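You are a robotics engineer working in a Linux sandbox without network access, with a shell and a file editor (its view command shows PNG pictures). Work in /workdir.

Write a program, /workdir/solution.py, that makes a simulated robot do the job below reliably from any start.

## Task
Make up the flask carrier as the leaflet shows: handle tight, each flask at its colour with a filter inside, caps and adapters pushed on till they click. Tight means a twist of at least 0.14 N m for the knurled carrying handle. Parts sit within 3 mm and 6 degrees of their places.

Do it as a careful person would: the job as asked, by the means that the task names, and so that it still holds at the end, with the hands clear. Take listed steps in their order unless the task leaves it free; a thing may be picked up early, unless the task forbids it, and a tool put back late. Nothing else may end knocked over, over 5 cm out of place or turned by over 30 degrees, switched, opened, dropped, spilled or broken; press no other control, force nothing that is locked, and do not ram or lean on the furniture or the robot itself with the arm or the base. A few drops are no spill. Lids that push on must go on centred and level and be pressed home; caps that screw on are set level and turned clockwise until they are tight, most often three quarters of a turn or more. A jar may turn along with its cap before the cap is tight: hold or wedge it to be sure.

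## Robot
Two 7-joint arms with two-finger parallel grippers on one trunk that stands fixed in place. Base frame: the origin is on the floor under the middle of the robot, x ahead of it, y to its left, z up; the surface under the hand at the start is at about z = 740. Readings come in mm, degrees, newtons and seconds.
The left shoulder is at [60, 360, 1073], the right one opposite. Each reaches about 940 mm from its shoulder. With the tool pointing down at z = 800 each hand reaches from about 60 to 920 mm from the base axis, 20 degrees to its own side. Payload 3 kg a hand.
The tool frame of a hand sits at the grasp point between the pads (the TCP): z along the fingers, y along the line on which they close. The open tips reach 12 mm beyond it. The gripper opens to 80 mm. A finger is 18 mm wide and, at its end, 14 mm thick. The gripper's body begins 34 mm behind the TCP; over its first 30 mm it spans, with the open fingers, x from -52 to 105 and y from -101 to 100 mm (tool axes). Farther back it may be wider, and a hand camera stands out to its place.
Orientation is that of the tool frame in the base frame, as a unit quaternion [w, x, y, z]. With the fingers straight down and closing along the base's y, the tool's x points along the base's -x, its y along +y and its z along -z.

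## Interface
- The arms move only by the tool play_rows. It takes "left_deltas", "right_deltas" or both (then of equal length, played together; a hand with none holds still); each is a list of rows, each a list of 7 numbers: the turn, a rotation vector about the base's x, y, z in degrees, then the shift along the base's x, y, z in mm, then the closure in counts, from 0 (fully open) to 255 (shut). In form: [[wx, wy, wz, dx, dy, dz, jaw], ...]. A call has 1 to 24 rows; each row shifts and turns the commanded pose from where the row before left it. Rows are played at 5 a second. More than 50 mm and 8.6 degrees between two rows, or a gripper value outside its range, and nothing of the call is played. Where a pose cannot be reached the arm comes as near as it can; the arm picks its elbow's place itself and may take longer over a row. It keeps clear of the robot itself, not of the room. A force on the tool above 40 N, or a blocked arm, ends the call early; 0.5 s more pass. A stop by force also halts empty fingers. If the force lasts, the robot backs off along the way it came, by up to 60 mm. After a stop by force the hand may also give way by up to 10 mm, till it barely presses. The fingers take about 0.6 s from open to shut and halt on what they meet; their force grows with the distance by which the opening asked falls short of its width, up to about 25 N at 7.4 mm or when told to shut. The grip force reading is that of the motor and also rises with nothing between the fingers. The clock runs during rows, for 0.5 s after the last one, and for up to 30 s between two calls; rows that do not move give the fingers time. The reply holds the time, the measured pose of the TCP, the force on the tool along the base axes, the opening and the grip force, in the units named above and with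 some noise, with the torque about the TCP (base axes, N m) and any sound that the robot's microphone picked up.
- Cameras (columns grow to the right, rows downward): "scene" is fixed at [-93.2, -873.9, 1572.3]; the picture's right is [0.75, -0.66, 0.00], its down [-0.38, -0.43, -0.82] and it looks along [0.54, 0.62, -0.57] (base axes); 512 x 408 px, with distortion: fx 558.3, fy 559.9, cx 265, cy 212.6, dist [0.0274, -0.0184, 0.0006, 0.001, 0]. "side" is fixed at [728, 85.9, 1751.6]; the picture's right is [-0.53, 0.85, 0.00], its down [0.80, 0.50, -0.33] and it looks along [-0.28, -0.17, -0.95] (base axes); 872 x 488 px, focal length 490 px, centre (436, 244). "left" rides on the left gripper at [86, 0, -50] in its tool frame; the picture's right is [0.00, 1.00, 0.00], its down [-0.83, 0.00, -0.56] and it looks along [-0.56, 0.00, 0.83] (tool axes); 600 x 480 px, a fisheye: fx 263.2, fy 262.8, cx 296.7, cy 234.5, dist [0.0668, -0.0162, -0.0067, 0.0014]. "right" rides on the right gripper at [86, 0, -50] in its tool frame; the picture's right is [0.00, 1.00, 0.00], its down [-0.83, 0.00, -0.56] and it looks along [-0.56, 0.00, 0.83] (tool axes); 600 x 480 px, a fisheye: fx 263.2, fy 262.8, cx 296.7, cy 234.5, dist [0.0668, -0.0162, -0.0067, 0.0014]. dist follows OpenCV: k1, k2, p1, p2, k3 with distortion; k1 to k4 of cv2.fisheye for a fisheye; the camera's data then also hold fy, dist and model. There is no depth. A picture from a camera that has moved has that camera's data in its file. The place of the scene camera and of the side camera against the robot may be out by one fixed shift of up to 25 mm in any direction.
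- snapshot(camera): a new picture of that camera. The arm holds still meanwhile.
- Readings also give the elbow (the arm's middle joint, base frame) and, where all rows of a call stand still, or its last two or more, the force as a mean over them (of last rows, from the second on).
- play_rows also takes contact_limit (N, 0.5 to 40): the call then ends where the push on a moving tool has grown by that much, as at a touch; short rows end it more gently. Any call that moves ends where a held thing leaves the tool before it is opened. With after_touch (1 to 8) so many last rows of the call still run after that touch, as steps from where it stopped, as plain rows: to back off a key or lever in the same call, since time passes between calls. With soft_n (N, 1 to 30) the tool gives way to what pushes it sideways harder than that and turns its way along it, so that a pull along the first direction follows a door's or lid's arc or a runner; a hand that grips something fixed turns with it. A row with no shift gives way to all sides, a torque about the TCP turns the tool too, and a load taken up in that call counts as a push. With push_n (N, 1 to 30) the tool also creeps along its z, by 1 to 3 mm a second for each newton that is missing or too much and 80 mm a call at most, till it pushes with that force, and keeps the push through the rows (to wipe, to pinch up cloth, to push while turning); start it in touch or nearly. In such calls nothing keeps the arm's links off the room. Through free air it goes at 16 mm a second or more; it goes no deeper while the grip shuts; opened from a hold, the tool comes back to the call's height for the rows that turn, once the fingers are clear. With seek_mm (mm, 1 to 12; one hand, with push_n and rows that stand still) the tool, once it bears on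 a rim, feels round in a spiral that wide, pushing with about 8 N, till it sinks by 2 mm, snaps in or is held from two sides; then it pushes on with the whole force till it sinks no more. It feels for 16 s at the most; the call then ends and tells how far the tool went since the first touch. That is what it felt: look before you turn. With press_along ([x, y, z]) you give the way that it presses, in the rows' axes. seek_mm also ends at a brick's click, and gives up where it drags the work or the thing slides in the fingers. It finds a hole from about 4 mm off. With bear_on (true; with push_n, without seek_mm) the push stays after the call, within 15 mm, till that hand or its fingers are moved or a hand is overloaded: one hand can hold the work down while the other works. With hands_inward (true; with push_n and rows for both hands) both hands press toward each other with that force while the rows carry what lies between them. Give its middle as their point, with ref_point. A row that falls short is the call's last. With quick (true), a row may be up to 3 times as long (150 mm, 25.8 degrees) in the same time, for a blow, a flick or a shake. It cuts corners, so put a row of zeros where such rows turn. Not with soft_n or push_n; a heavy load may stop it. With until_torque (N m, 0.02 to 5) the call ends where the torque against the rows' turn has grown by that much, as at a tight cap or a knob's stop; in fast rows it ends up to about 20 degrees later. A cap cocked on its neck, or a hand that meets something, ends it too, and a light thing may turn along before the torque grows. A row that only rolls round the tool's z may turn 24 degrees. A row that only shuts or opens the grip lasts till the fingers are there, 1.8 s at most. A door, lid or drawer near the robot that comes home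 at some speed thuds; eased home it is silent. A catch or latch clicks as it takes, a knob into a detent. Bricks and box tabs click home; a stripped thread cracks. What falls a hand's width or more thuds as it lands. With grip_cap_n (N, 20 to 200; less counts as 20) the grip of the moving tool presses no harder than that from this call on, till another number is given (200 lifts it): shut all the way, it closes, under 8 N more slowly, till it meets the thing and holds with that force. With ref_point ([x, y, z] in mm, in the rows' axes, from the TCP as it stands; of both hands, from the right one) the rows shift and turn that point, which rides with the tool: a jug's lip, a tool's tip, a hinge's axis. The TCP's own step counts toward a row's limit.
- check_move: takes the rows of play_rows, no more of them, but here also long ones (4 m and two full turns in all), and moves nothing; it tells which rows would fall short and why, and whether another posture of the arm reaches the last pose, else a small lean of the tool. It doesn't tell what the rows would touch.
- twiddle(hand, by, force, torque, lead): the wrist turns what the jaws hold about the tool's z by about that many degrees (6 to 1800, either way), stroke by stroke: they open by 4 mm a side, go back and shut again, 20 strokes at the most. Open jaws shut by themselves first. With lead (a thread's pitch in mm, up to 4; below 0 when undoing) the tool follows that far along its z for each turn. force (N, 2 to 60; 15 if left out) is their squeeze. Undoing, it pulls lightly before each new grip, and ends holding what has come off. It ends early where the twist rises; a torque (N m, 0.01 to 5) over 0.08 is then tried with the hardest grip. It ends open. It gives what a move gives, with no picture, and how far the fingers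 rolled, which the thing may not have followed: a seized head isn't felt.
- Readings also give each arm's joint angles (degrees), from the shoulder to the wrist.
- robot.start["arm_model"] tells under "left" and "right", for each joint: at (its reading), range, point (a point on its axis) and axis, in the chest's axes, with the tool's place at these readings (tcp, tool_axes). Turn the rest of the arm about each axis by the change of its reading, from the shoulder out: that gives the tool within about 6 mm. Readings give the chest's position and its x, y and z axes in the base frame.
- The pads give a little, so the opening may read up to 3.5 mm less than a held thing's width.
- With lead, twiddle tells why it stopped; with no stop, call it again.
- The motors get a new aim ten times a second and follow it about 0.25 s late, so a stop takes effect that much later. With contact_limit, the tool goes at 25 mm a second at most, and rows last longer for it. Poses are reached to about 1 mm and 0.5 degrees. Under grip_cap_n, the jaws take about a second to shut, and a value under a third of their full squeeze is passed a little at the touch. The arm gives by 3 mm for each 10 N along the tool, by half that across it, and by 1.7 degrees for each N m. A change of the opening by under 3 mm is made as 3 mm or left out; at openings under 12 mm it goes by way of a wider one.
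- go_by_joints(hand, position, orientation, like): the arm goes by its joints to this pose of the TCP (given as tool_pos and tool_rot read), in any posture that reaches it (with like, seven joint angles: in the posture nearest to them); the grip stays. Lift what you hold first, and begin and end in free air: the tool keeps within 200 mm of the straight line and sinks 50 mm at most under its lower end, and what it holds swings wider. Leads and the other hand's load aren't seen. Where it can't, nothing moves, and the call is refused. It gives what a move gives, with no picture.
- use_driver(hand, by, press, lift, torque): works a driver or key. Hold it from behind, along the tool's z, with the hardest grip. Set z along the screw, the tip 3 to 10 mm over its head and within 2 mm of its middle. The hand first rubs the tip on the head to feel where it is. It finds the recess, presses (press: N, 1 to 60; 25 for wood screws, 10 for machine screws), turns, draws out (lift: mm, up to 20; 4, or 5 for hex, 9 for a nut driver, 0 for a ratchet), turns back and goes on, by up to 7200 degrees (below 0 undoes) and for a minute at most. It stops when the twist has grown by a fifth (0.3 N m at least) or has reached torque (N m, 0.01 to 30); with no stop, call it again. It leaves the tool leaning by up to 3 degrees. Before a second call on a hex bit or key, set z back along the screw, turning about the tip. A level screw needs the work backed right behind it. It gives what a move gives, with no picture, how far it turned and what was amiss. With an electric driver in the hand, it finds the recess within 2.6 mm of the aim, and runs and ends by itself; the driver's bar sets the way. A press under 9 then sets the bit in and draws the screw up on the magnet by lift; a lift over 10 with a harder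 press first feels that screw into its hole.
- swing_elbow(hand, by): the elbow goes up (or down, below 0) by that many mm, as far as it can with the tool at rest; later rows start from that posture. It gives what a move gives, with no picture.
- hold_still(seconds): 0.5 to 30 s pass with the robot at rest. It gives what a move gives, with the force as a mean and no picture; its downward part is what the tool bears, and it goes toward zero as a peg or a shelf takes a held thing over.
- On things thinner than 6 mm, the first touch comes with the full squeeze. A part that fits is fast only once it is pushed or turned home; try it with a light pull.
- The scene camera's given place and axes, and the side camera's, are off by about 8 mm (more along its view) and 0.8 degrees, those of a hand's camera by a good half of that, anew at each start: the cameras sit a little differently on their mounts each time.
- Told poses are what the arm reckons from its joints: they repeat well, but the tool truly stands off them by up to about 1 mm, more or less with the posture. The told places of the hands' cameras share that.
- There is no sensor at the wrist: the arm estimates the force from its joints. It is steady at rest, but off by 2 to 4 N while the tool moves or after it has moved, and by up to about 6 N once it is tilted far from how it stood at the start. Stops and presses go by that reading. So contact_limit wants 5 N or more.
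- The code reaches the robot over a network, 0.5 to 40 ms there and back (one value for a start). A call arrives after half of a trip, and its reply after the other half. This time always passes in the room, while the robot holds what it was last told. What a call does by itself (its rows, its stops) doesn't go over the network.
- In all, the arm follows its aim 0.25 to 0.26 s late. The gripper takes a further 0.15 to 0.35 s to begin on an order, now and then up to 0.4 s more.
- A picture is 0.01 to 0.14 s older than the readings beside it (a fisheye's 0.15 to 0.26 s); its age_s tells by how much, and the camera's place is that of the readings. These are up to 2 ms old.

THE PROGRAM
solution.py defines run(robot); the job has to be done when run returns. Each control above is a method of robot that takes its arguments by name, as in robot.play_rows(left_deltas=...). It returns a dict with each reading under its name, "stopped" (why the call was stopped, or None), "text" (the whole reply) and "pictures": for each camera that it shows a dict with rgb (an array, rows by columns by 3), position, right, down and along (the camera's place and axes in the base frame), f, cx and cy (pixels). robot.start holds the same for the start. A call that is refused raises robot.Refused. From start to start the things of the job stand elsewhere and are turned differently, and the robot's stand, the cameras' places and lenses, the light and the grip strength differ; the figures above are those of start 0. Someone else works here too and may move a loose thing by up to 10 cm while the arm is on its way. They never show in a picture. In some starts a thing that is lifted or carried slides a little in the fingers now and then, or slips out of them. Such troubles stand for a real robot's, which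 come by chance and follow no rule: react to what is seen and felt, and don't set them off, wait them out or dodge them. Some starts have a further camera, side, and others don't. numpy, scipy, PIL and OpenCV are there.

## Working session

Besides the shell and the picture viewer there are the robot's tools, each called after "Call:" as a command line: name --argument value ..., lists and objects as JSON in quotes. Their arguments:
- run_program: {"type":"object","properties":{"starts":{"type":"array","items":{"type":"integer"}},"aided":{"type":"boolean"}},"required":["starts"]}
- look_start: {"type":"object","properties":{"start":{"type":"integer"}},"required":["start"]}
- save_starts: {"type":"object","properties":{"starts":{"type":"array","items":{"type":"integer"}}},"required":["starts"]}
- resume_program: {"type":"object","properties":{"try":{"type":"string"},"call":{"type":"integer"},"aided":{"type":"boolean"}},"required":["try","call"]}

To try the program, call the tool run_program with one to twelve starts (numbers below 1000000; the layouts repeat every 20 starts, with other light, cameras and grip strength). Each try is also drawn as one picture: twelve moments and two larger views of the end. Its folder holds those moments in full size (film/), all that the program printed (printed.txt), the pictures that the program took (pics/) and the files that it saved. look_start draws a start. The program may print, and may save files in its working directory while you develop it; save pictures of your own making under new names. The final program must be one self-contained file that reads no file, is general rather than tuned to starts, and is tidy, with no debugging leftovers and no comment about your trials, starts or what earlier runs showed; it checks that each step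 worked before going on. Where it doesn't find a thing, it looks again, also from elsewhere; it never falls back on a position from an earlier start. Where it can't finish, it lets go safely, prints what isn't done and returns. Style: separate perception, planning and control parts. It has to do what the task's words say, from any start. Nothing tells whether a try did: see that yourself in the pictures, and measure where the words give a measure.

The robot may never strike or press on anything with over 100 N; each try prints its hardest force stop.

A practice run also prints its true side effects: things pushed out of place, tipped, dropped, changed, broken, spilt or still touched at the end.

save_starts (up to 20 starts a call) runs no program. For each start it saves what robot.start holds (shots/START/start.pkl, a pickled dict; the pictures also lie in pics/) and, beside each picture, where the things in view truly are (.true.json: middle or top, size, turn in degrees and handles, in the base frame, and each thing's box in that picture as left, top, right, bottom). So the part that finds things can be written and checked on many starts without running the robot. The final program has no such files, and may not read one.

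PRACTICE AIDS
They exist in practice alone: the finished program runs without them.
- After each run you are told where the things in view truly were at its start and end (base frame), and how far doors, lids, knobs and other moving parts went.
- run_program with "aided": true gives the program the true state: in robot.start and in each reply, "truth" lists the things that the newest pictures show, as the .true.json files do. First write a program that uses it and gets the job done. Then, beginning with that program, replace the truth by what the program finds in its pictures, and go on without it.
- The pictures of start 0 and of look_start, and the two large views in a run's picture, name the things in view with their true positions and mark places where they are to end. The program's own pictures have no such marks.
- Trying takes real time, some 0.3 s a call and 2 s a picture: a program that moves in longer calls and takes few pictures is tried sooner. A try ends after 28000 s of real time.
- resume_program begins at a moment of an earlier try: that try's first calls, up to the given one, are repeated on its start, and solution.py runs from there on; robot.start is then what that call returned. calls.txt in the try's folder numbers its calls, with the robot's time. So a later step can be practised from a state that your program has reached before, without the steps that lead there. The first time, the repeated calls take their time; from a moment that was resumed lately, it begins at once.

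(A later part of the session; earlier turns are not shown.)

```bash
cd /workdir && grep -n "cap at red" runs/024_start62/debug.txt | head -3; awk '/== state 10: cap at red/,0' runs/024_start62/debug.txt | cut -c1-190 | head -120
```

```text
154:   #407 t648 == state 10: cap at red
166:cap at red: it has shifted in the hand
167:   #430 t678 == state 11: cap at red
   #407 t648 == state 10: cap at red
   #407 t648 choose 0.3s right tilt 0 pt [ 0.  0. 40.] depth 0.0 open 41.0 yaw 48 lean 10 cost 0.6
   #414 t657 confirm True q 0.36 at [516.6 113.8 766.5] tilt 10.0 | err [-0.4 -0.2 -0.5] true tilt 11
   #422 t667 took w 16.0 F 32.7 right tilt 0 pt [ 0.  0. 40.] depth 0.0 open 41.0 yaw 49 lean 10 cost 0.5
   #426 t672    in hand: true [-0.7 -0.1 17.5] tilt 0 believed [ 0.  -0.  17.4] w 16.0
   #426 t672 held q 0.40 moved [-0.  -0.3  0.1] at [537.5 -86.5 929. ] tilt 0.3 | err [-0.5 -0.5  0. ] true tilt 0
   #426 t672 carrier True q 0.52 yaw 28.0 at [632.3 -35.9 758. ] tilt 0.0 | err [-0.7  0.1 -0. ] true tilt 0
   #426 t672 support red flask q 0.58 at [536.7 -86.7 800.7] tilt 0.1 | err [-0.3 -0.7 -0.3] true tilt 0
   #429 t676    in hand: true [-1.2 -0.2 29.7] tilt 1 believed [ 0.  -0.3 17.5] w 19.6
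   #429 t676 held q 0.43 moved [ 0.3  0.  11.8] at [536.8 -86.9 884.4] tilt 0.9 | err [-1.2 -0.9  0.4] true tilt 1
   #429 t676 carrier True q 0.46 yaw 27.8 at [632.4 -35.6 758. ] tilt 0.0 | err [-0.6  0.4 -0. ] true tilt 0
   #429 t676 support red flask q 0.52 at [536.9 -85.9 800.7] tilt 0.1 | err [-0.1  0.1 -0.3] true tilt 0
cap at red: it has shifted in the hand
   #430 t678 == state 11: cap at red
cap at red: the part slipped out of the hand
   #431 t680 == state 12: cap at red
   #434 t683    NEW POS brown rubber cap [534. -80. 875.] yaw 116.0 tilt 19
   #440 t690 discover cap 3/4 10s
   #449 t708 discover cap 3/4 13s
   #458 t730 discover cap 3/4 8s
   #458 t730 choose 31.8s left tilt 0 pt [ 0.  0. 40.] depth 0.0 open 41.0 yaw -15 lean 1 cost 0.8
   #463 t745 confirm True q 0.42 at [554.8 244.  768.1] tilt 0.8 | err [-0.2 -0.  -0.9] true tilt 0
   #471 t755 took w 15.7 F 32.7 left tilt 0 pt [ 0.  0. 40.] depth 0.0 open 41.0 yaw -15 lean 1 cost 0.8
   #475 t761    in hand: true [ 0.1  0.4 17. ] tilt 1 believed [-0.  -0.1 17.4] w 15.7
   #475 t761 held q 0.37 moved [-0.3 -0.1 -0.1] at [536.  -85.7 928.7] tilt 0.5 | err [ 0.  -0.7 -0.3] true tilt 1
   #475 t761 carrier True q 0.62 yaw 27.9 at [632.4 -37.  758. ] tilt 0.0 | err [-0.6 -1.  -0. ] true tilt 0
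   #475 t761 support red flask q 0.28 at [536.8 -88.  800.7] tilt 0.1 | err [-0.2 -2.  -0.3] true tilt 0
   #477 t763 [play_rows] stopped=stopped in row 3 (left hand): the force on the tool passed its limit at 48 N (the readings are from after the stop); the commanded pose is now the mea heard=
cap at red: the left arm did not get there: stopped in row 3 (left hand): the force on the tool passed its limit at 48 N (the readings are from after the stop); the commanded pose is now the
   #478 t764 == state 13: cap at red
   #486 t777    in hand: true [ 2.8 -0.4 16.3] tilt 54 believed [-0.3 -0.2 17.3] w 15.7
   #486 t777    NEW POS brown rubber cap [536. -82. 869.] yaw 125.0 tilt 12
   #487 t777    in hand: true [ 2.8 -0.4 16.3] tilt 54 believed [-0.3 -0.2 17.3] w 15.7
   #487 t777 held q 0.53 moved [ 3.5  0.5 -1. ] at [ 568.3    5.7 1030.2] tilt 54.1 | err [-0.7 -0.3  0.2] true tilt 54
   #489 t779    in hand: true [ 2.8 -0.4 16.3] tilt 54 believed [ 3.1  0.3 16.2] w 15.7
   #490 t779    in hand: true [ 2.8 -0.4 16.3] tilt 54 believed [ 3.1  0.3 16.2] w 15.7
   #490 t779 held q 0.46 moved [-0.  -0.  -0.1] at [ 568.3    5.7 1030.2] tilt 54.3 | err [-0.7 -0.3  0.2] true tilt 54
   #490 t779 show right tilt 90 pt [ 0.  0. 12.] depth 0 open 61.0 yaw 107 lean 43 cost 2.5
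   #496 t790    in hand: true [ 3.7  0.3 16.5] tilt 1 believed [ 3.2  0.3 16.2] w 15.7
   #496 t790 held q 0.44 moved [-0.1 -0.2 -0.1] at [537.4 -88.6 929.4] tilt 0.6 | err [ 0.4 -0.6  0.4] true tilt 1
   #496 t790 carrier True q 0.64 yaw 27.9 at [632.1 -36.7 758. ] tilt 0.0 | err [-0.9 -0.7 -0. ] true tilt 0
   #496 t790 support red flask q 0.31 at [537.  -87.5 800.7] tilt 0.1 | err [-0.  -1.5 -0.3] true tilt 0
   #497 t791 [play_rows] stopped=None heard=snap
   #498 t792 [play_rows] stopped=stopped in row 4 (left hand): the force on the tool passed its limit at 42 N (the readings are from after the stop); the commanded pose is now the mea heard=
cap at red: the left arm did not get there: stopped in row 4 (left hand): the force on the tool passed its limit at 42 N (the readings are from after the stop); the commanded pose is now the
   #499 t794 == state 14: cap at red
   #506 t804    in hand: true [ 3.8 -0.7 17.8] tilt 48 believed [ 3.   0.1 16.2] w 15.7
   #506 t804    NEW POS brown rubber cap [538. -86. 863.] yaw 123.0 tilt 0
   #507 t804    in hand: true [ 3.8 -0.7 17.8] tilt 48 believed [ 3.   0.1 16.2] w 15.7
   #507 t804 held q 0.39 moved [0.3 0.4 1. ] at [ 571.4    7.4 1026.1] tilt 47.4 | err [-0.6  1.4  0.1] true tilt 48
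   #509 t806    in hand: true [ 3.2 -0.3 17.1] tilt 48 believed [ 3.3  0.3 16.8] w 15.7
   #510 t806    in hand: true [ 3.9 -0.6 17.8] tilt 48 believed [ 3.3  0.3 16.8] w 15.7
   #510 t806 held q 0.38 moved [0.3 0.3 0.6] at [ 570.9    6.8 1025.8] tilt 47.5 | err [-1.1  0.8 -0.2] true tilt 48
   #510 t806 show right tilt 90 pt [ 0.  0. 12.] depth 0 open 61.0 yaw 87 lean 43 cost 2.9
   #516 t816    in hand: true [ 3.5  0.6 17.8] tilt 0 believed [ 3.7  0.7 17.4] w 15.7
   #516 t816 held q 0.42 moved [-0.  -0.3 -0.1] at [537.8 -88.1 929.5] tilt 0.3 | err [-0.2 -0.1  0.5] true tilt 0
   #516 t816 carrier True q 0.64 yaw 27.8 at [632.3 -36.8 758. ] tilt 0.0 | err [-0.7 -0.8 -0. ] true tilt 0
   #516 t816 support red flask q 0.29 at [537.6 -87.1 800.7] tilt 0.2 | err [-0.4 -1.1 -0.3] true tilt 0
   #519 t818    in hand: true [ 4.3  0.6 23.7] tilt 0 believed [ 3.6  0.4 17.3] w 22.7
   #519 t818 held q 0.39 moved [ 0.6 -0.4  6.1] at [537.7 -86.6 889.3] tilt 1.2 | err [-0.3 -0.6  0.3] true tilt 0
   #519 t818 carrier True q 0.66 yaw 27.8 at [632.3 -36.6 758. ] tilt 0.0 | err [-0.7 -0.6 -0. ] true tilt 0
   #519 t818 support red flask q 0.37 at [538.1 -87.2 800.7] tilt 0.2 | err [ 0.1 -1.2 -0.3] true tilt 0
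cap at red: the left arm did not get there: it fell short
   #521 t821 == state 15: cap at red
   #524 t825 [play_rows] stopped=stopped in row 10 (left hand): the force on the tool passed its limit at 105 N (the readings are from after the stop); the commanded pose is now the m heard=
cap at red: the left arm did not get there: stopped in row 10 (left hand): the force on the tool passed its limit at 105 N (the readings are from after the stop); the commanded pose is now t
   #525 t826 == state 16: cap at red
   #528 t828 [play_rows] stopped=stopped in row 3 (left hand): the force on the tool passed its limit at 54 N (the readings are from after the stop); the commanded pose is now the mea heard=
cap at red: the left arm did not get there: stopped in row 3 (left hand): the force on the tool passed its limit at 54 N (the readings are from after the stop); the commanded pose is now the
   #529 t830 == state 17: cap at red
   #532 t832 [play_rows] stopped=stopped in row 3 (left hand): the force on the tool passed its limit at 45 N (the readings are from after the stop); the commanded pose is now the mea heard=
cap at red: the left arm did not get there: stopped in row 3 (left hand): the force on the tool passed its limit at 45 N (the readings are from after the stop); the commanded pose is now the
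   #533 t833 == state 18: cap at red
   #536 t836 [play_rows] stopped=stopped in row 3 (left hand): the force on the tool passed its limit at 44 N (the readings are from after the stop); the commanded pose is now the mea heard=
cap at red: the left arm did not get there: stopped in row 3 (left hand): the force on the tool passed its limit at 44 N (the readings are from after the stop); the commanded pose is now the
   #537 t837 == state 19: cap at red
   #540 t839 [play_rows] stopped=stopped in row 3 (left hand): the force on the tool passed its limit at 42 N (the readings are from after the stop); the commanded pose is now the mea heard=
cap at red: the left arm did not get there: stopped in row 3 (left hand): the force on the tool passed its limit at 42 N (the readings are from after the stop); the commanded pose is now the
   #541 t840 == state 20: cap at red
   #544 t843 [play_rows] stopped=stopped in row 3 (left hand): the force on the tool passed its limit at 43 N (the readings are from after the stop); the commanded pose is now the mea heard=
cap at red: the left arm did not get there: stopped in row 3 (left hand): the force on the tool passed its limit at 43 N (the readings are from after the stop); the commanded pose is now the
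   #545 t844 == state 21: cap at red
   #548 t846 [play_rows] stopped=stopped in row 3 (left hand): the force on the tool passed its limit at 50 N (the readings are from after the stop); the commanded pose is now the mea heard=
cap at red: the left arm did not get there: stopped in row 3 (left hand): the force on the tool passed its limit at 50 N (the readings are from after the stop); the commanded pose is now the
   #549 t848 == state 22: cap at red
   #552 t850 [play_rows] stopped=stopped in row 3 (left hand): the force on the tool passed its limit at 56 N (the readings are from after the stop); the commanded pose is now the mea heard=
cap at red: the left arm did not get there: stopped in row 3 (left hand): the force on the tool passed its limit at 56 N (the readings are from after the stop); the commanded pose is now the
   #553 t851 == state 23: cap at red
   #556 t854 [play_rows] stopped=stopped in row 3 (left hand): the force on the tool passed its limit at 44 N (the readings are from after the stop); the commanded pose is now the mea heard=
cap at red: the left arm did not get there: stopped in row 3 (left hand): the force on the tool passed its limit at 44 N (the readings are from after the stop); the commanded pose is now the
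   #557 t855 == state 24: cap at red
   #560 t857 [play_rows] stopped=stopped in row 3 (left hand): the force on the tool passed its limit at 44 N (the readings are from after the stop); the commanded pose is now the mea heard=
cap at red: the left arm did not get there: stopped in row 3 (left hand): the force on the tool passed its limit at 44 N (the readings are from after the stop); the commanded pose is now the
   #561 t858 == state 25: cap at red
   #564 t861 [play_rows] stopped=stopped in row 3 (left hand): the force on the tool passed its limit at 44 N (the readings are from after the stop); the commanded pose is now the mea heard=
cap at red: the left arm did not get there: stopped in row 3 (left hand): the force on the tool passed its limit at 44 N (the readings are from after the stop); the commanded pose is now the
Stopping: the cap at red could not be put in place
   #567 t863 [play_rows] stopped=stopped in row 3 (left hand): the force on the tool passed its limit at 41 N (the readings are from after the stop); the commanded pose is now the mea heard=
While taking the left hand clear: the left arm did not get there: stopped in row 3 (left hand): the force on the tool passed its limit at 41 N (the readings are from after the stop); the com
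Not done: cap at red, cap at blue, cap at yellow, cap at green, adapter at red, adapter at blue, adapter at yellow, adapter at green
   #571 t870 end cpu 147
```

```bash
cd /workdir && cat src/e_planning.py
```

```text
# ======================================================================================
# Planning
# ======================================================================================

SIDES = {"left": 1.0, "right": -1.0}
STANDOFF = 60.0  # a grasp is looked at from this far back along the tool


class Reach:
    """How far an arm's joints stay from their ends at a tool pose, in the best posture with the elbow up."""

    def __init__(self, side, model, chest):
        points, axes, tcp = np.array(model["point"]), np.array(model["axis"]), np.array(model["tcp"])
        tool_z, forearm = unit(tcp - points[6]), points[4] - points[3]
        self.shoulder = points[1] + chest
        self.upper, self.fore = np.linalg.norm(points[3] - points[1]), np.linalg.norm(forearm)
        self.kink = np.radians(angle_between(forearm, axes[4] * np.sign(axes[4] @ forearm)))
        self.length, self.offset = (tcp - points[5]) @ tool_z, np.linalg.norm(np.cross(tcp - points[5], tool_z))
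        low, high = model["range"][6]
        rolls = np.tile(np.linspace(low, high, 42), 2)[:, None]  # each roll of the hand leaves two postures
        self.branch = np.repeat([-1, 1], 42)[:, None]
        self.rolls, self.roll_margin = np.radians(rolls) * np.sign(axes[6] @ tool_z), np.minimum(rolls - low, high - rolls)

    def solve(self, tools):
        """For poses of the tool: the margin in degrees (below 0 is out of reach), the wrists and the elbows."""
        def dot(a, b):
            return np.sum(a * b, axis=-1, keepdims=True)
        x, y, z, tcp = (tools[:, None, :3, column] for column in range(4))
        out = np.sin(self.rolls) * y - np.cos(self.rolls) * x
        wrist = tcp - self.length * z - self.offset * out
        span = np.linalg.norm(wrist - self.shoulder, axis=-1, keepdims=True)
        along = (wrist - self.shoulder) / span
        dip = np.arccos(np.clip((span ** 2 + self.fore ** 2 - self.upper ** 2) / (2 * span * self.fore), -1, 1))
        share = np.cos(dip + self.kink) / np.hypot(dot(z, along), dot(out, along))
        bend = np.arctan2(dot(out, along), dot(z, along)) + self.branch * np.arccos(np.clip(share, -1, 1))
        forearm = np.cos(bend) * z + np.sin(bend) * out
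        bulge = unit(dot(forearm, along) * along - forearm)
        swivel = angle_between(bulge, Z - along[..., 2:] * along)[..., None]
        wring = angle_between(np.cross(out, z), np.cross(bulge, along))[..., None]
        margins = np.min(np.broadcast_arrays(
            self.roll_margin - swivel / 2, 95 - np.abs(wrap(np.degrees(bend), 62) - 62), 135 - wring, 70 - 1.5 * swivel,
            np.where(np.abs(share) > 1.02, -90, 90),
            (self.upper + self.fore - 12 - span) / 2 - swivel / 4, (span - 230) / 2 - swivel / 4), axis=0)[..., 0]
        best = np.arange(len(tools)), np.argmax(np.minimum(margins, 40) - swivel[..., 0] / 10, axis=1)
        elbow = wrist - self.fore * (along * np.cos(dip) - bulge * np.sin(dip))
        return margins[best], wrist[best], elbow[best]

    def margin(self, *tools):
        return self.solve(np.array(tools))[0].min()

    def balls(self, tool):
        """Middles of balls of 65 mm radius that cover the wrist and the forearm."""
        _, wrist, elbow = self.solve(tool[None])
        return np.linspace(wrist[0], elbow[0], 5)


def corners_of(boxes, grow=0.0):
    return np.array([[box.low - grow, box.high + grow] for box in boxes])


HAND_BULK = corners_of(HAND_BODY + [HAND_CAMERA], 2.0)
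HAND_SKIN = np.vstack([box.skin(12.0) for box in HAND_BODY + [HAND_CAMERA]])


def hand_boxes(opening, swept=0.0):
    """The hand's boxes as pairs of corners; swept covers its way back along the tool too."""
    boxes = np.vstack([corners_of(fingers(opening)), HAND_BULK])
    boxes[:, 0, 2] -= swept
    return boxes


def hand_skin(tool, opening):
    return apply(tool, np.vstack([HAND_SKIN] + [box.skin(4.0) for box in fingers(opening)]))


def lowest_point(boxes, T):
    return T[2, 3] + (boxes * T[2, :3]).min(axis=1).sum(axis=1).min()


def gap(boxes, T, cloud, bench=True):
    """The least distance (at most 30) from boxes at a pose to a cloud of points and to the bench."""
    local, least = (cloud - T[:3, 3]) @ T[:3, :3], 30.0
    local = local[((local > boxes[:, 0].min(axis=0) - least) & (local < boxes[:, 1].max(axis=0) + least)).all(axis=1)]
    if len(local):
        outside = np.maximum(boxes[:, 0, None] - local, local - boxes[:, 1, None])
        least = min(least, (np.linalg.norm(np.maximum(outside, 0), axis=2) + np.minimum(outside.max(axis=2), 0)).min())
    return min(least, lowest_point(boxes, T) - TABLE_Z) if bench else least


def sight_gap(eye, target, cloud):
    """How near the points of a cloud come to the line of sight, short of the target's own surroundings."""
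    way, length = unit(target - eye), np.linalg.norm(target - eye)
    offsets = cloud[np.linalg.norm(cloud - target, axis=1) > 35] - eye
    return np.linalg.norm(offsets - np.clip(offsets @ way, 0, length - 35)[:, None] * way, axis=1).min(initial=np.inf)


def backed(tool, distance):
    return shifted(tool, -distance * tool[:3, 2])


def between(start, end, count, laps=0):
    """Poses from start to end: the lean of the tool and its turn round the vertical change evenly."""
    def split(T):
        lean = swing(-Z, T[:3, 2])
        return rotation_vector(lean), heading((lean.T @ T[:3, :3] @ DOWN)[:, 0])
    (lean0, yaw0), (lean1, yaw1) = split(start), split(end)
    yaw = wrap(yaw1 - yaw0)
    yaw -= 360 * laps * np.sign(yaw)
    return [pose(start[:3, 3] + part * (end[:3, 3] - start[:3, 3]),
                 turn(lean0 + part * (lean1 - lean0), 1.0) @ turn(Z, yaw0 + part * yaw) @ DOWN)
            for part in np.linspace(0, 1, count + 1)[1:]]


@dataclass
class Grasp:
    side: str
    grip: Grip
    tool: np.ndarray  # the tool's pose in the base frame
    opening: float
    cost: float


# The costs of the detours that may follow a grasp.
HANDING_COST, MOVING_COST, HANDING_TWICE_COST, SLIDING_COST, VAGUE_COST = 10.0, 26.0, 32.0, 36.0, 70.0


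class Planner:
    """Chooses grasps, viewpoints and ways that the arms reach and that keep clear of the things."""

    def __init__(self, scene, arms):
        self.scene, self.arms = scene, arms
        self.shunned = []  # tool poses at which a grasp has failed, or that an arm did not get to

    def distrust(self, *tools):
        """The cost of trying poses like those that have failed."""
        return 8.0 * sum(close(tool, failed, 80, 18) for tool in tools for failed in self.shunned)

    def cloud(self, *without):
        return np.vstack([np.empty((0, 3))] + [thing.skin for thing in self.scene.things(*without)])

    def other_arm(self, side):
        """Points on the other arm's hand and forearm."""
        arm = self.arms[other(side)]
        ball = 65 * unit(Box((-1, 1), (-1, 1), (-1, 1)).skin(0.6))
        return np.vstack([hand_skin(arm.pose, arm.opening)] + [middle + ball for middle in arm.reach.balls(arm.pose)])

    def room(self, side, tool, boxes, cloud):
        """The least distance from a hand and its forearm to a cloud and to the bench."""
        least = gap(boxes, tool, cloud)
        balls = self.arms[side].reach.balls(tool)
        high = cloud[cloud[:, 2] > balls[:, 2].min() - 100]
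        if len(high):
            least = min(least, np.linalg.norm(high - balls[:, None], axis=2).min() - 65)
        return min(least, balls[:, 2].min() - 65 - TABLE_Z)

    def _ranked(self, side, tools, costs, judge, present=None, least=6.0, most=np.inf):
        """Those of some tool poses that are in reach by the least margin and that the judge lets pass, the cheapest first.

        The judge gets a pose's index and gives None, or a further cost with a finding. Yields the whole cost and that
        finding, as long as it is below the most. Turning away from the present pose, or else from facing ahead, costs too.
        """
        reach, tools = self.arms[side].reach, np.array(tools).reshape(-1, 4, 4)
        leans = angle_between(tools[:, :3, 2], -Z)
        chosen, queue = np.flatnonzero(leans < 65), []
        if len(chosen):
            margins = np.minimum(reach.solve(tools[chosen])[0], reach.solve(pose(70 * Z) @ tools[chosen])[0])
            for i, margin in zip(chosen[margins > least], margins[margins > least]):
                ahead = turn(Z, heading(tools[i, :3, 3] - reach.shoulder)) @ DOWN if present is None else present[:3, :3]
                turned = np.degrees(np.arccos(np.clip((np.sum(tools[i, :3, :3] * ahead) - 1) / 2, -1, 1)))
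                cost = costs[i] + (leans[i] / 30) ** 2 + max(0, 35 - margin) / 8 + max(0, 14 - margin)
                cost += turned / (90 if present is None else 25)
                heapq.heappush(queue, (cost, i, None))
        while queue and queue[0][0] < most:
            cost, i, verdict = heapq.heappop(queue)
            if verdict:
                yield cost, verdict[1]
            elif verdict := judge(i):
                heapq.heappush(queue, (cost + verdict[0] + self.distrust(tools[i]), i, verdict))

    def grasps(self, side, thing, grips, present=None, most=np.inf):
        """The grasps on a part as it lies, the best first. Grips is a dict of the grips to try with a cost for each."""
        own, cloud = thing.skin, self.cloud(thing)
        cloud = cloud[np.linalg.norm(cloud - thing.middle, axis=1) < 450]
        near = cloud[np.linalg.norm(cloud - thing.middle, axis=1) < 130]
        options = [(grip, tool) for grip in grips for tool in grip.tools(thing.pose)]

        def judge(i):
            grip, tool = options[i]
            shut, verdicts = corners_of(fingers(grip.width + 1)), []
            if gap(shut, tool, near) < 0.5 or gap(shut, tool, own, False) < -1.8 or gap(HAND_BULK, tool, cloud[::5]) < -0.5:
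                return None
            lifted = min(gap(hand_boxes(grip.width), shifted(tool, rise * Z), cloud) for rise in (15, 35, 60))
            for play in grip.plays:
                boxes = hand_boxes(grip.width + play, STANDOFF)
                room = min(lifted, self.room(side, backed(tool, 4.0), boxes, cloud))
                if room > -0.5 and gap(boxes, tool, near) > -0.5 and gap(boxes, tool, own, False) > 0.5:
                    verdicts.append((60 / (room + 1.5) ** 2 + (grip.plays[0] - play) / 4, (grip, tool, grip.width + play)))
                    if room > 4:
                        break
            return min(verdicts, key=lambda verdict: verdict[0], default=None)

        costs = [grip.cost + grips[grip] for grip, _ in options]
        for cost, finding in self._ranked(side, [tool for _, tool in options], costs, judge, present, most=most):
            yield Grasp(side, *finding, cost)

    def seating(self, side, kind, colour, held, width, present=None, least=1.0):
        """The cost and the best tool pose at which a part held like this (its pose in the tool frame) is seated.

        A round part keeps the heading that it has at the present pose of the tool, if that is given.
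        """
        cloud, goal = self.cloud(*self.scene.stack(colour)), self.scene.goal(kind, colour)
        spins = [0.0] if kind is ADAPTER_KIND else np.arange(0.0, 360, 15)
        if present is not None and kind is not ADAPTER_KIND:
            now = present @ held
            spins = [heading((swing(now[:3, 2], Z) @ now[:3, :3])[:, 0]) - heading(goal[:3, 0])]
        tools = [goal @ pose(R=turn(Z, spin)) @ inverse(held) for spin in spins]

        def judge(i):
            room = min([self.room(side, tools[i], hand_boxes(width + 9, STANDOFF), cloud)]
                       + [gap(hand_boxes(width), shifted(tools[i], rise * Z), cloud) for rise in (15, 35, 60)])
            sight = sight_gap(apply(tools[i], HAND_CAMERA_AT) + (kind.entry + 12) * Z, goal[:3, 3] + kind.entry * Z, cloud)
            return (10 / room + max(0, 30 - sight) / 6, tools[i]) if room > 1 else None

        return next(self._ranked(side, tools, np.zeros(len(tools)), judge, present, least), None)

    def seatable(self, kind, colour):
        """For each hand, the grips with which it can seat a part, with the costs of that."""
        found = {side: {grip: self.seating(side, kind, colour, inverse(grip.tools()[0]), grip.width, least=7.0)
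                        for grip in kind.seating_grips} for side in SIDES}
        return {side: {grip: seating[0] for grip, seating in found[side].items() if seating} for side in SIDES}

    def plan(self, thing, seatable, sides=tuple(SIDES), present=None, final=False):
        """The grasp that best brings a loose part on toward its place, or None.

        The part may go there straight or by way of the other hand. Unless final, it may also be laid in the open to be
        taken anew, go to the other hand and back, or be slid out of a narrow place.
        """
        kind, best, most = thing.kind, None, np.inf
        every_grip, passing_grips = dict.fromkeys(kind.grips, 0.0), dict.fromkeys(kind.passing_grips, 0.0)

        def can_hand_over(grasp):
            return self.handing(grasp.side, thing, inverse(grasp.tool) @ thing.pose, grasp.grip, seatable[other(grasp.side)])

        def can_hand_twice(grasp):
            return self.handing(grasp.side, thing, inverse(grasp.tool) @ thing.pose, grasp.grip, passing_grips)

        def can_move(grasp):
            return self.setting_down(grasp.side, thing, inverse(grasp.tool) @ thing.pose, grasp.grip, seatable)

        def can_slide(grasp):
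            return self.sliding(grasp.side, thing, grasp.tool)

        def can_loosen(grasp):
            return self.loosening(grasp.side, thing, grasp.tool)

        ways = [(0.0, side, seatable[side], None, 1) for side in sides]
        ways += [(HANDING_COST + min(seatable[other(side)].values()), side, passing_grips, can_hand_over, 20)
                 for side in sides if seatable[other(side)]]
        if not final:
            cramped = kind.presses and not thing.in_hole and not self.lies_open(thing, 0 * Z)
            presses = dict.fromkeys(kind.presses if cramped else (), 0.0)
            ways += [(MOVING_COST, side, every_grip, can_move, 6) for side in sides]
            ways += [(HANDING_TWICE_COST, side, every_grip, can_hand_twice, 12) for side in sides if seatable[side]]
            ways += [(SLIDING_COST, side, presses, can_slide, 12) for side in sides]
            ways += [(VAGUE_COST, side, every_grip, None, 1) for side in sides]
            ways += [(VAGUE_COST + 10, side, presses, can_loosen, 12) for side in sides]
        for detour, side, grips, works, tries in ways:
            for grasp in itertools.islice(self.grasps(side, thing, grips, present, most - detour), tries * (detour < most)):
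                if works is None or works(grasp) is not None:
                    grasp.cost += detour
                    best, most = grasp, grasp.cost
                    break
        return best

    def handing(self, side, thing, held, grip, new_grips):
        """The giving hand's pose and the other hand's grasp for a hand-over to one of some grips (with costs), or None."""
        taker, options, cloud = other(side), [], self.cloud(thing)
        giver = inverse(held)  # all is first worked out in the part's frame
        giver_skin = np.vstack([hand_skin(backed(giver, back), grip.width + 10) for back in (0, 25)])
        for new_grip in sorted(new_grips, key=lambda new: new.cost + new_grips[new])[:8]:
            for tool in new_grip.tools():
                room = gap(hand_boxes(new_grip.width + 14, STANDOFF), tool, giver_skin, False)
                if room > 2.5 and angle_between(tool[:3, 2], giver[:3, 2]) > 55:
                    options += [(new_grip.cost + new_grips[new_grip] + 10 / room + cost, new_grip, T @ giver, T @ tool)
                                for cost, T in self._meetings(side, giver, tool)]
        for cost, new_grip, giving, taking in sorted(options, key=lambda option: option[0] + self.distrust(*option[2:]))[:40]:
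            apart = np.linalg.norm(self.arms[side].reach.balls(giving)[:, None] - self.arms[taker].reach.balls(taking), axis=2)
            if apart.min() > 170 and min(gap(hand_boxes(40), T, cloud) for T in (giving, taking)) > 20:
                return giving, Grasp(taker, new_grip, taking, new_grip.width + 14, cost)
        return None

    def _meetings(self, side, giver, taker):
        """Poses of the part over the bench, with their costs, at which both hands reach it, each from its own side."""
        place = np.array([max(500.0, self.scene.bench()[0, 0] + 70), 0.0, 1020.0])
        inward = unit(SIDES[side] * (taker[:3, 2] - giver[:3, 2]))
        onward = unit(taker[:3, 2] + giver[:3, 2] + 0.01 * giver[:3, 0])
        onward = unit(onward - onward @ inward * inward)
        own = np.column_stack([np.cross(onward, inward), inward, -onward])
        turns = [turn(Z, yaw) @ turn(Y, -pitch) @ own.T for yaw in (-30, 0, 30) for pitch in (-40, -20, 0, 20, 40)]
        poses = np.array([pose(place - R @ taker[:3, 3], R) for R in turns])
        margins = np.minimum(self.arms[side].reach.solve(poses @ giver)[0], self.arms[other(side)].reach.solve(poses @ taker)[0])
        return [(max(0, 50 - margin) / 6, T) for margin, T in zip(margins, poses) if margin > 10]

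    def open_places(self, cloud):
        """Points, well apart, on free stretches of the bench among the fixtures and on the tray, with how free they are."""
        scene = self.scene
        places = scene.resting_places(scene.bench() + ((50, 0), (-70, 0)), 10.0)
        free = np.zeros(len(places))
        for level in (TABLE_Z, TABLE_Z + SHEET):
            here = places[:, 2] == level
            others = np.vstack([places[~here], cloud[cloud[:, 2] > level + 1]] + [thing.skin for thing in [scene.mat] if thing])
            free[here] = np.minimum(cKDTree(others[:, :2]).query(places[here, :2])[0], 80)
        kept = []
        for i in np.argsort(-free):
            if free[i] > 35 and all(np.linalg.norm(places[i] - places[j]) > 70 for j in kept):
                kept.append(i)
        return places[kept], free[kept]

    def setting_down(self, side, thing, held, grip, seatable=None, anyhow=False):
        """The tool pose at which a held part lies in the open, so that it can go on from there if seatable is given.

        With anyhow it is stood there just as it hangs, even if it will topple.
        """
        cloud, rest, options, costs = self.cloud(thing), DOWN @ held[:3, :3], [], []
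        if not anyhow and thing.kind.rests[0] is UPRIGHT and abs(rest[2, 2]) > 0.6:
            rest = swing(rest[:, 2] * np.sign(rest[2, 2]), Z) @ rest
        elif not anyhow:
            rest = toppled(thing.shape, pose(R=rest), lambda points: 0.0)[:3, :3]
        boxes, (places, frees) = hand_boxes(grip.width + 18), self.open_places(cloud)
        shoulders = np.array([arm.reach.shoulder for arm in self.arms.values()])
        for (spot, place), R in itertools.product(enumerate(places), yaws(45)):
            T = resting_on(thing.shape, R @ rest, place)
            drop = 1 + max(0.0, place[2] - lowest_point(boxes, T @ inverse(held)))
            if drop < 12:
                options.append((spot, T, shifted(T @ inverse(held), drop * Z)))
                costs.append((80 - frees[spot]) / 10 + np.linalg.norm(shoulders - place, axis=1).max() / 100 + drop)
        tries = np.zeros(len(places))

        def judge(i):
            spot, T, tool = options[i]
            laid = Thing(thing.shape, T, thing.kind)
            around = cloud[cloud[:, 2] > laid.skin[:, 2].min()]
            if tries[spot] > 2 or tries.sum() > 20 or np.linalg.norm(laid.skin - thing.skin, axis=1).max() < 20:
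                return None
            if len(around) and cKDTree(laid.skin).query(around, distance_upper_bound=10)[0].min() < 10:
                return None
            if self.room(side, backed(tool, 5.0), hand_boxes(grip.width + 18, STANDOFF), around) < 4:
                return None
            tries[spot] += 1
            return (0.0, tool) if seatable is None or self.plan(laid, seatable, final=True) else None

        best = next(self._ranked(side, [tool for *_, tool in options], costs, judge), None)

    def slides(self, side, thing, tool):
        """Yields the ways along which a part that is pressed at this tool pose can be slid, the easiest first.

        Each has its cost, the room round the part at its end, and its level steps.
        """
        scene, cloud, skin, boxes = self.scene, self.cloud(thing), thing.skin[::3], hand_boxes(1.0)
        cloud = cloud[np.linalg.norm(cloud - thing.middle, axis=1) < 500]
        tree, tall = cKDTree(cloud[cloud[:, 2] > skin[:, 2].min() + 1]), cloud[cloud[:, 2] > TABLE_Z + SHEET + 1]

        def buried(shift):
            return sum(other.holds(skin + shift + 2.5 * Z).sum() for other in scene.things(thing)
                       if np.linalg.norm(other.middle - thing.middle - shift) < other.shape.reach + thing.shape.reach)

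        def room(shift):
            return min(gap(boxes, shifted(tool, shift - sunk * Z), tall, False) for sunk in (0, SHEET))

        def passable(shift):
            return (scene.overhang(skin + shift) <= overhang and self.arms[side].reach.margin(shifted(tool, shift)) > -1
                    and room(shift) > least_room and buried(shift) <= most_buried)

        least_room, most_buried, overhang = min(4.0, room(0 * Z) - 0.5), buried(0 * Z), scene.overhang(skin)
        queue, seen = [(0.0, (0, 0), np.empty((0, 3)))], {(0, 0)}
        while queue:
            cost, cell, steps = heapq.heappop(queue)
            free = tree.query(skin + steps.sum(axis=0))[0].min()
            yield cost, free, steps
            for step in itertools.product((-1, 0, 1), repeat=2):
                onward, way = tuple(np.add(cell, step)), np.vstack([steps, (8.0 * step[0], 8.0 * step[1], 0)])
                if onward not in seen and np.hypot(*onward) < 30:
                    seen.add(onward)
                    if passable(way.sum(axis=0)):
                        heapq.heappush(queue, (cost + np.linalg.norm(way[-1]) * (1 + 12 / (free + 2)), onward, way))

    def sliding(self, side, thing, tool):
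        """The level steps that slide a pressed part to where it can be gripped, or None."""
        tried = [0 * Z]
        for cost, free, steps in self.slides(side, thing, tool):
            if free > max(12, 42 - cost / 15) and np.linalg.norm(tried - steps.sum(axis=0), axis=1).min() > 24:
                tried.append(steps.sum(axis=0))
                if self.lies_open(thing, tried[-1]):
                    return steps
                if len(tried) > 12:
                    break
        return None

    def loosening(self, side, thing, tool):
        """The level steps that slide a pressed part to where it has the most room, or None if that is hardly more."""
        ways = list(itertools.islice(self.slides(side, thing, tool), 300))
        _, free, steps = max(ways, key=lambda way: way[1] - way[0] / 40)
        return steps if free > ways[0][1] + 6 else None

    def lies_open(self, thing, shift):
        """Whether there would be ample room to grip a part after a level shift."""
        before, grips = thing.pose, dict.fromkeys(thing.kind.grips, 0.0)
        thing.pose = toppled(thing.shape, shifted(before, shift), self.scene.surface) if shift.any() else before
        found = any(next(self.grasps(side, thing, grips, most=9.0), None) for side in SIDES)
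        thing.pose = before
        return found

    def viewpoint(self, side, target, distance, yaw, slant, lowest=0.0):
        """A tool pose from which the camera looks at a target about as asked, with a clear sight if it can be; or None."""
        cloud, arm = np.vstack([self.cloud(), self.other_arm(side)]), self.arms[side]
        tall = cloud[cloud[:, 2] > target[2] + 60]
        for clear, further, veer in itertools.product((22, 0), (0, 25, 50, 90, 140), (0, 25, -25, 50, -50)):
            R = turn(Z, yaw + veer) @ turn(Y, max(0.0, 22 - slant)) @ DOWN
            eye = target + (distance + further) * turn(Z, yaw + veer) @ turn(Y, -slant) @ Z
            tool = pose(eye - R @ HAND_CAMERA_AT, R)
            if (tool[2, 3] >= lowest and sight_gap(eye, target, tall) >= clear and arm.reach.margin(tool) > 8
                    and self.room(side, tool, self._load(side), cloud) > 15):
                return tool
        return None

    def _load(self, side):
        """The boxes of a hand as it is now, with what it holds."""
        arm = self.arms[side]
        if arm.part is None:
            return hand_boxes(80.0)
        skins = [apply(arm.held, solid.skin(4.0)) for solid in arm.part.shape.solids]
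        return np.vstack([hand_boxes(arm.opening), [[skin.min(axis=0), skin.max(axis=0)] for skin in skins]])

    @staticmethod
    def _from_under(tool, boxes, cloud):
        """The pose beside a given one from which the way up is clear: the same, unless something hangs over it."""
        best, most, need = tool, -np.inf, min(9.0, gap(boxes, tool, cloud, False) - 1)
        rises = np.arange(12, cloud[:, 2].max() - lowest_point(boxes, tool), 12)
        for aside in [0 * Z, *(length * way for length in (20, 45, 80) for way in spokes(Z, 1.0, 1.0))]:
            way = [*np.linspace(0.2 * aside, aside, 5), *(aside + rise * Z for rise in rises)]
            room = min(gap(boxes, shifted(tool, shift), cloud, False) for shift in way)
            if room > most + 1 or room > need:
                best, most = shifted(tool, aside), room
            if room > need:
                break
        return best

    def routes(self, side, end, opening=None):
        """Clear ways, the hand turning one way round and then the other.

        Each has legs of poses: straight there, or aside, up, across, down and aside again. A long way passes over the
        height of all loose things, since they may have been moved.
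        """
        arm = self.arms[side]
        start, things = arm.pose, self.cloud(arm.part)
        cloud = np.vstack([things, self.other_arm(side)])
        boxes = self._load(side) if arm.part or opening is None else np.vstack([hand_boxes(opening), hand_boxes(arm.opening)])
        ends = min(self.room(side, T, boxes, cloud) for T in (start, end))
        feet = [self._from_under(T, boxes, things) if len(things) else T for T in (start, end)]
        top, far = max(start[2, 3], end[2, 3]), np.linalg.norm((end - start)[:2, 3]) > 100
        floor = max((thing.skin[:, 2].max() for thing in self.scene.loose), default=TABLE_Z) if far else TABLE_Z
        for laps in sorted((0, 1), key=lambda laps: -min(arm.reach.margin(*between(start, end, 24, laps)), 3.0)):
            for height in [None] + list(np.arange(top, max(top, 1130) + 1, 20)):
                over = [start, end] if height is None else [shifted(T, (height - T[2, 3]) * Z) for T in feet]
                count = 2 + int(np.linalg.norm(over[1][:3, 3] - over[0][:3, 3]) / 20
                                + np.linalg.norm(rotation_vector(end[:3, :3] @ start[:3, :3].T)) / 8) + 24 * laps
                across = between(*over, count, laps)
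                need = min(14.0, ends - 1) if height is None and count < 5 else 14.0
                if all(min(lowest_point(boxes, T) - floor, self.room(side, T, boxes, cloud)) > need for T in across[:-1]):
                    yield [across] if height is None else [[feet[0]], [over[0]], across, [feet[1]], [end]]
                    break


def other(side):
    return "left" if side == "right" else "right"
```

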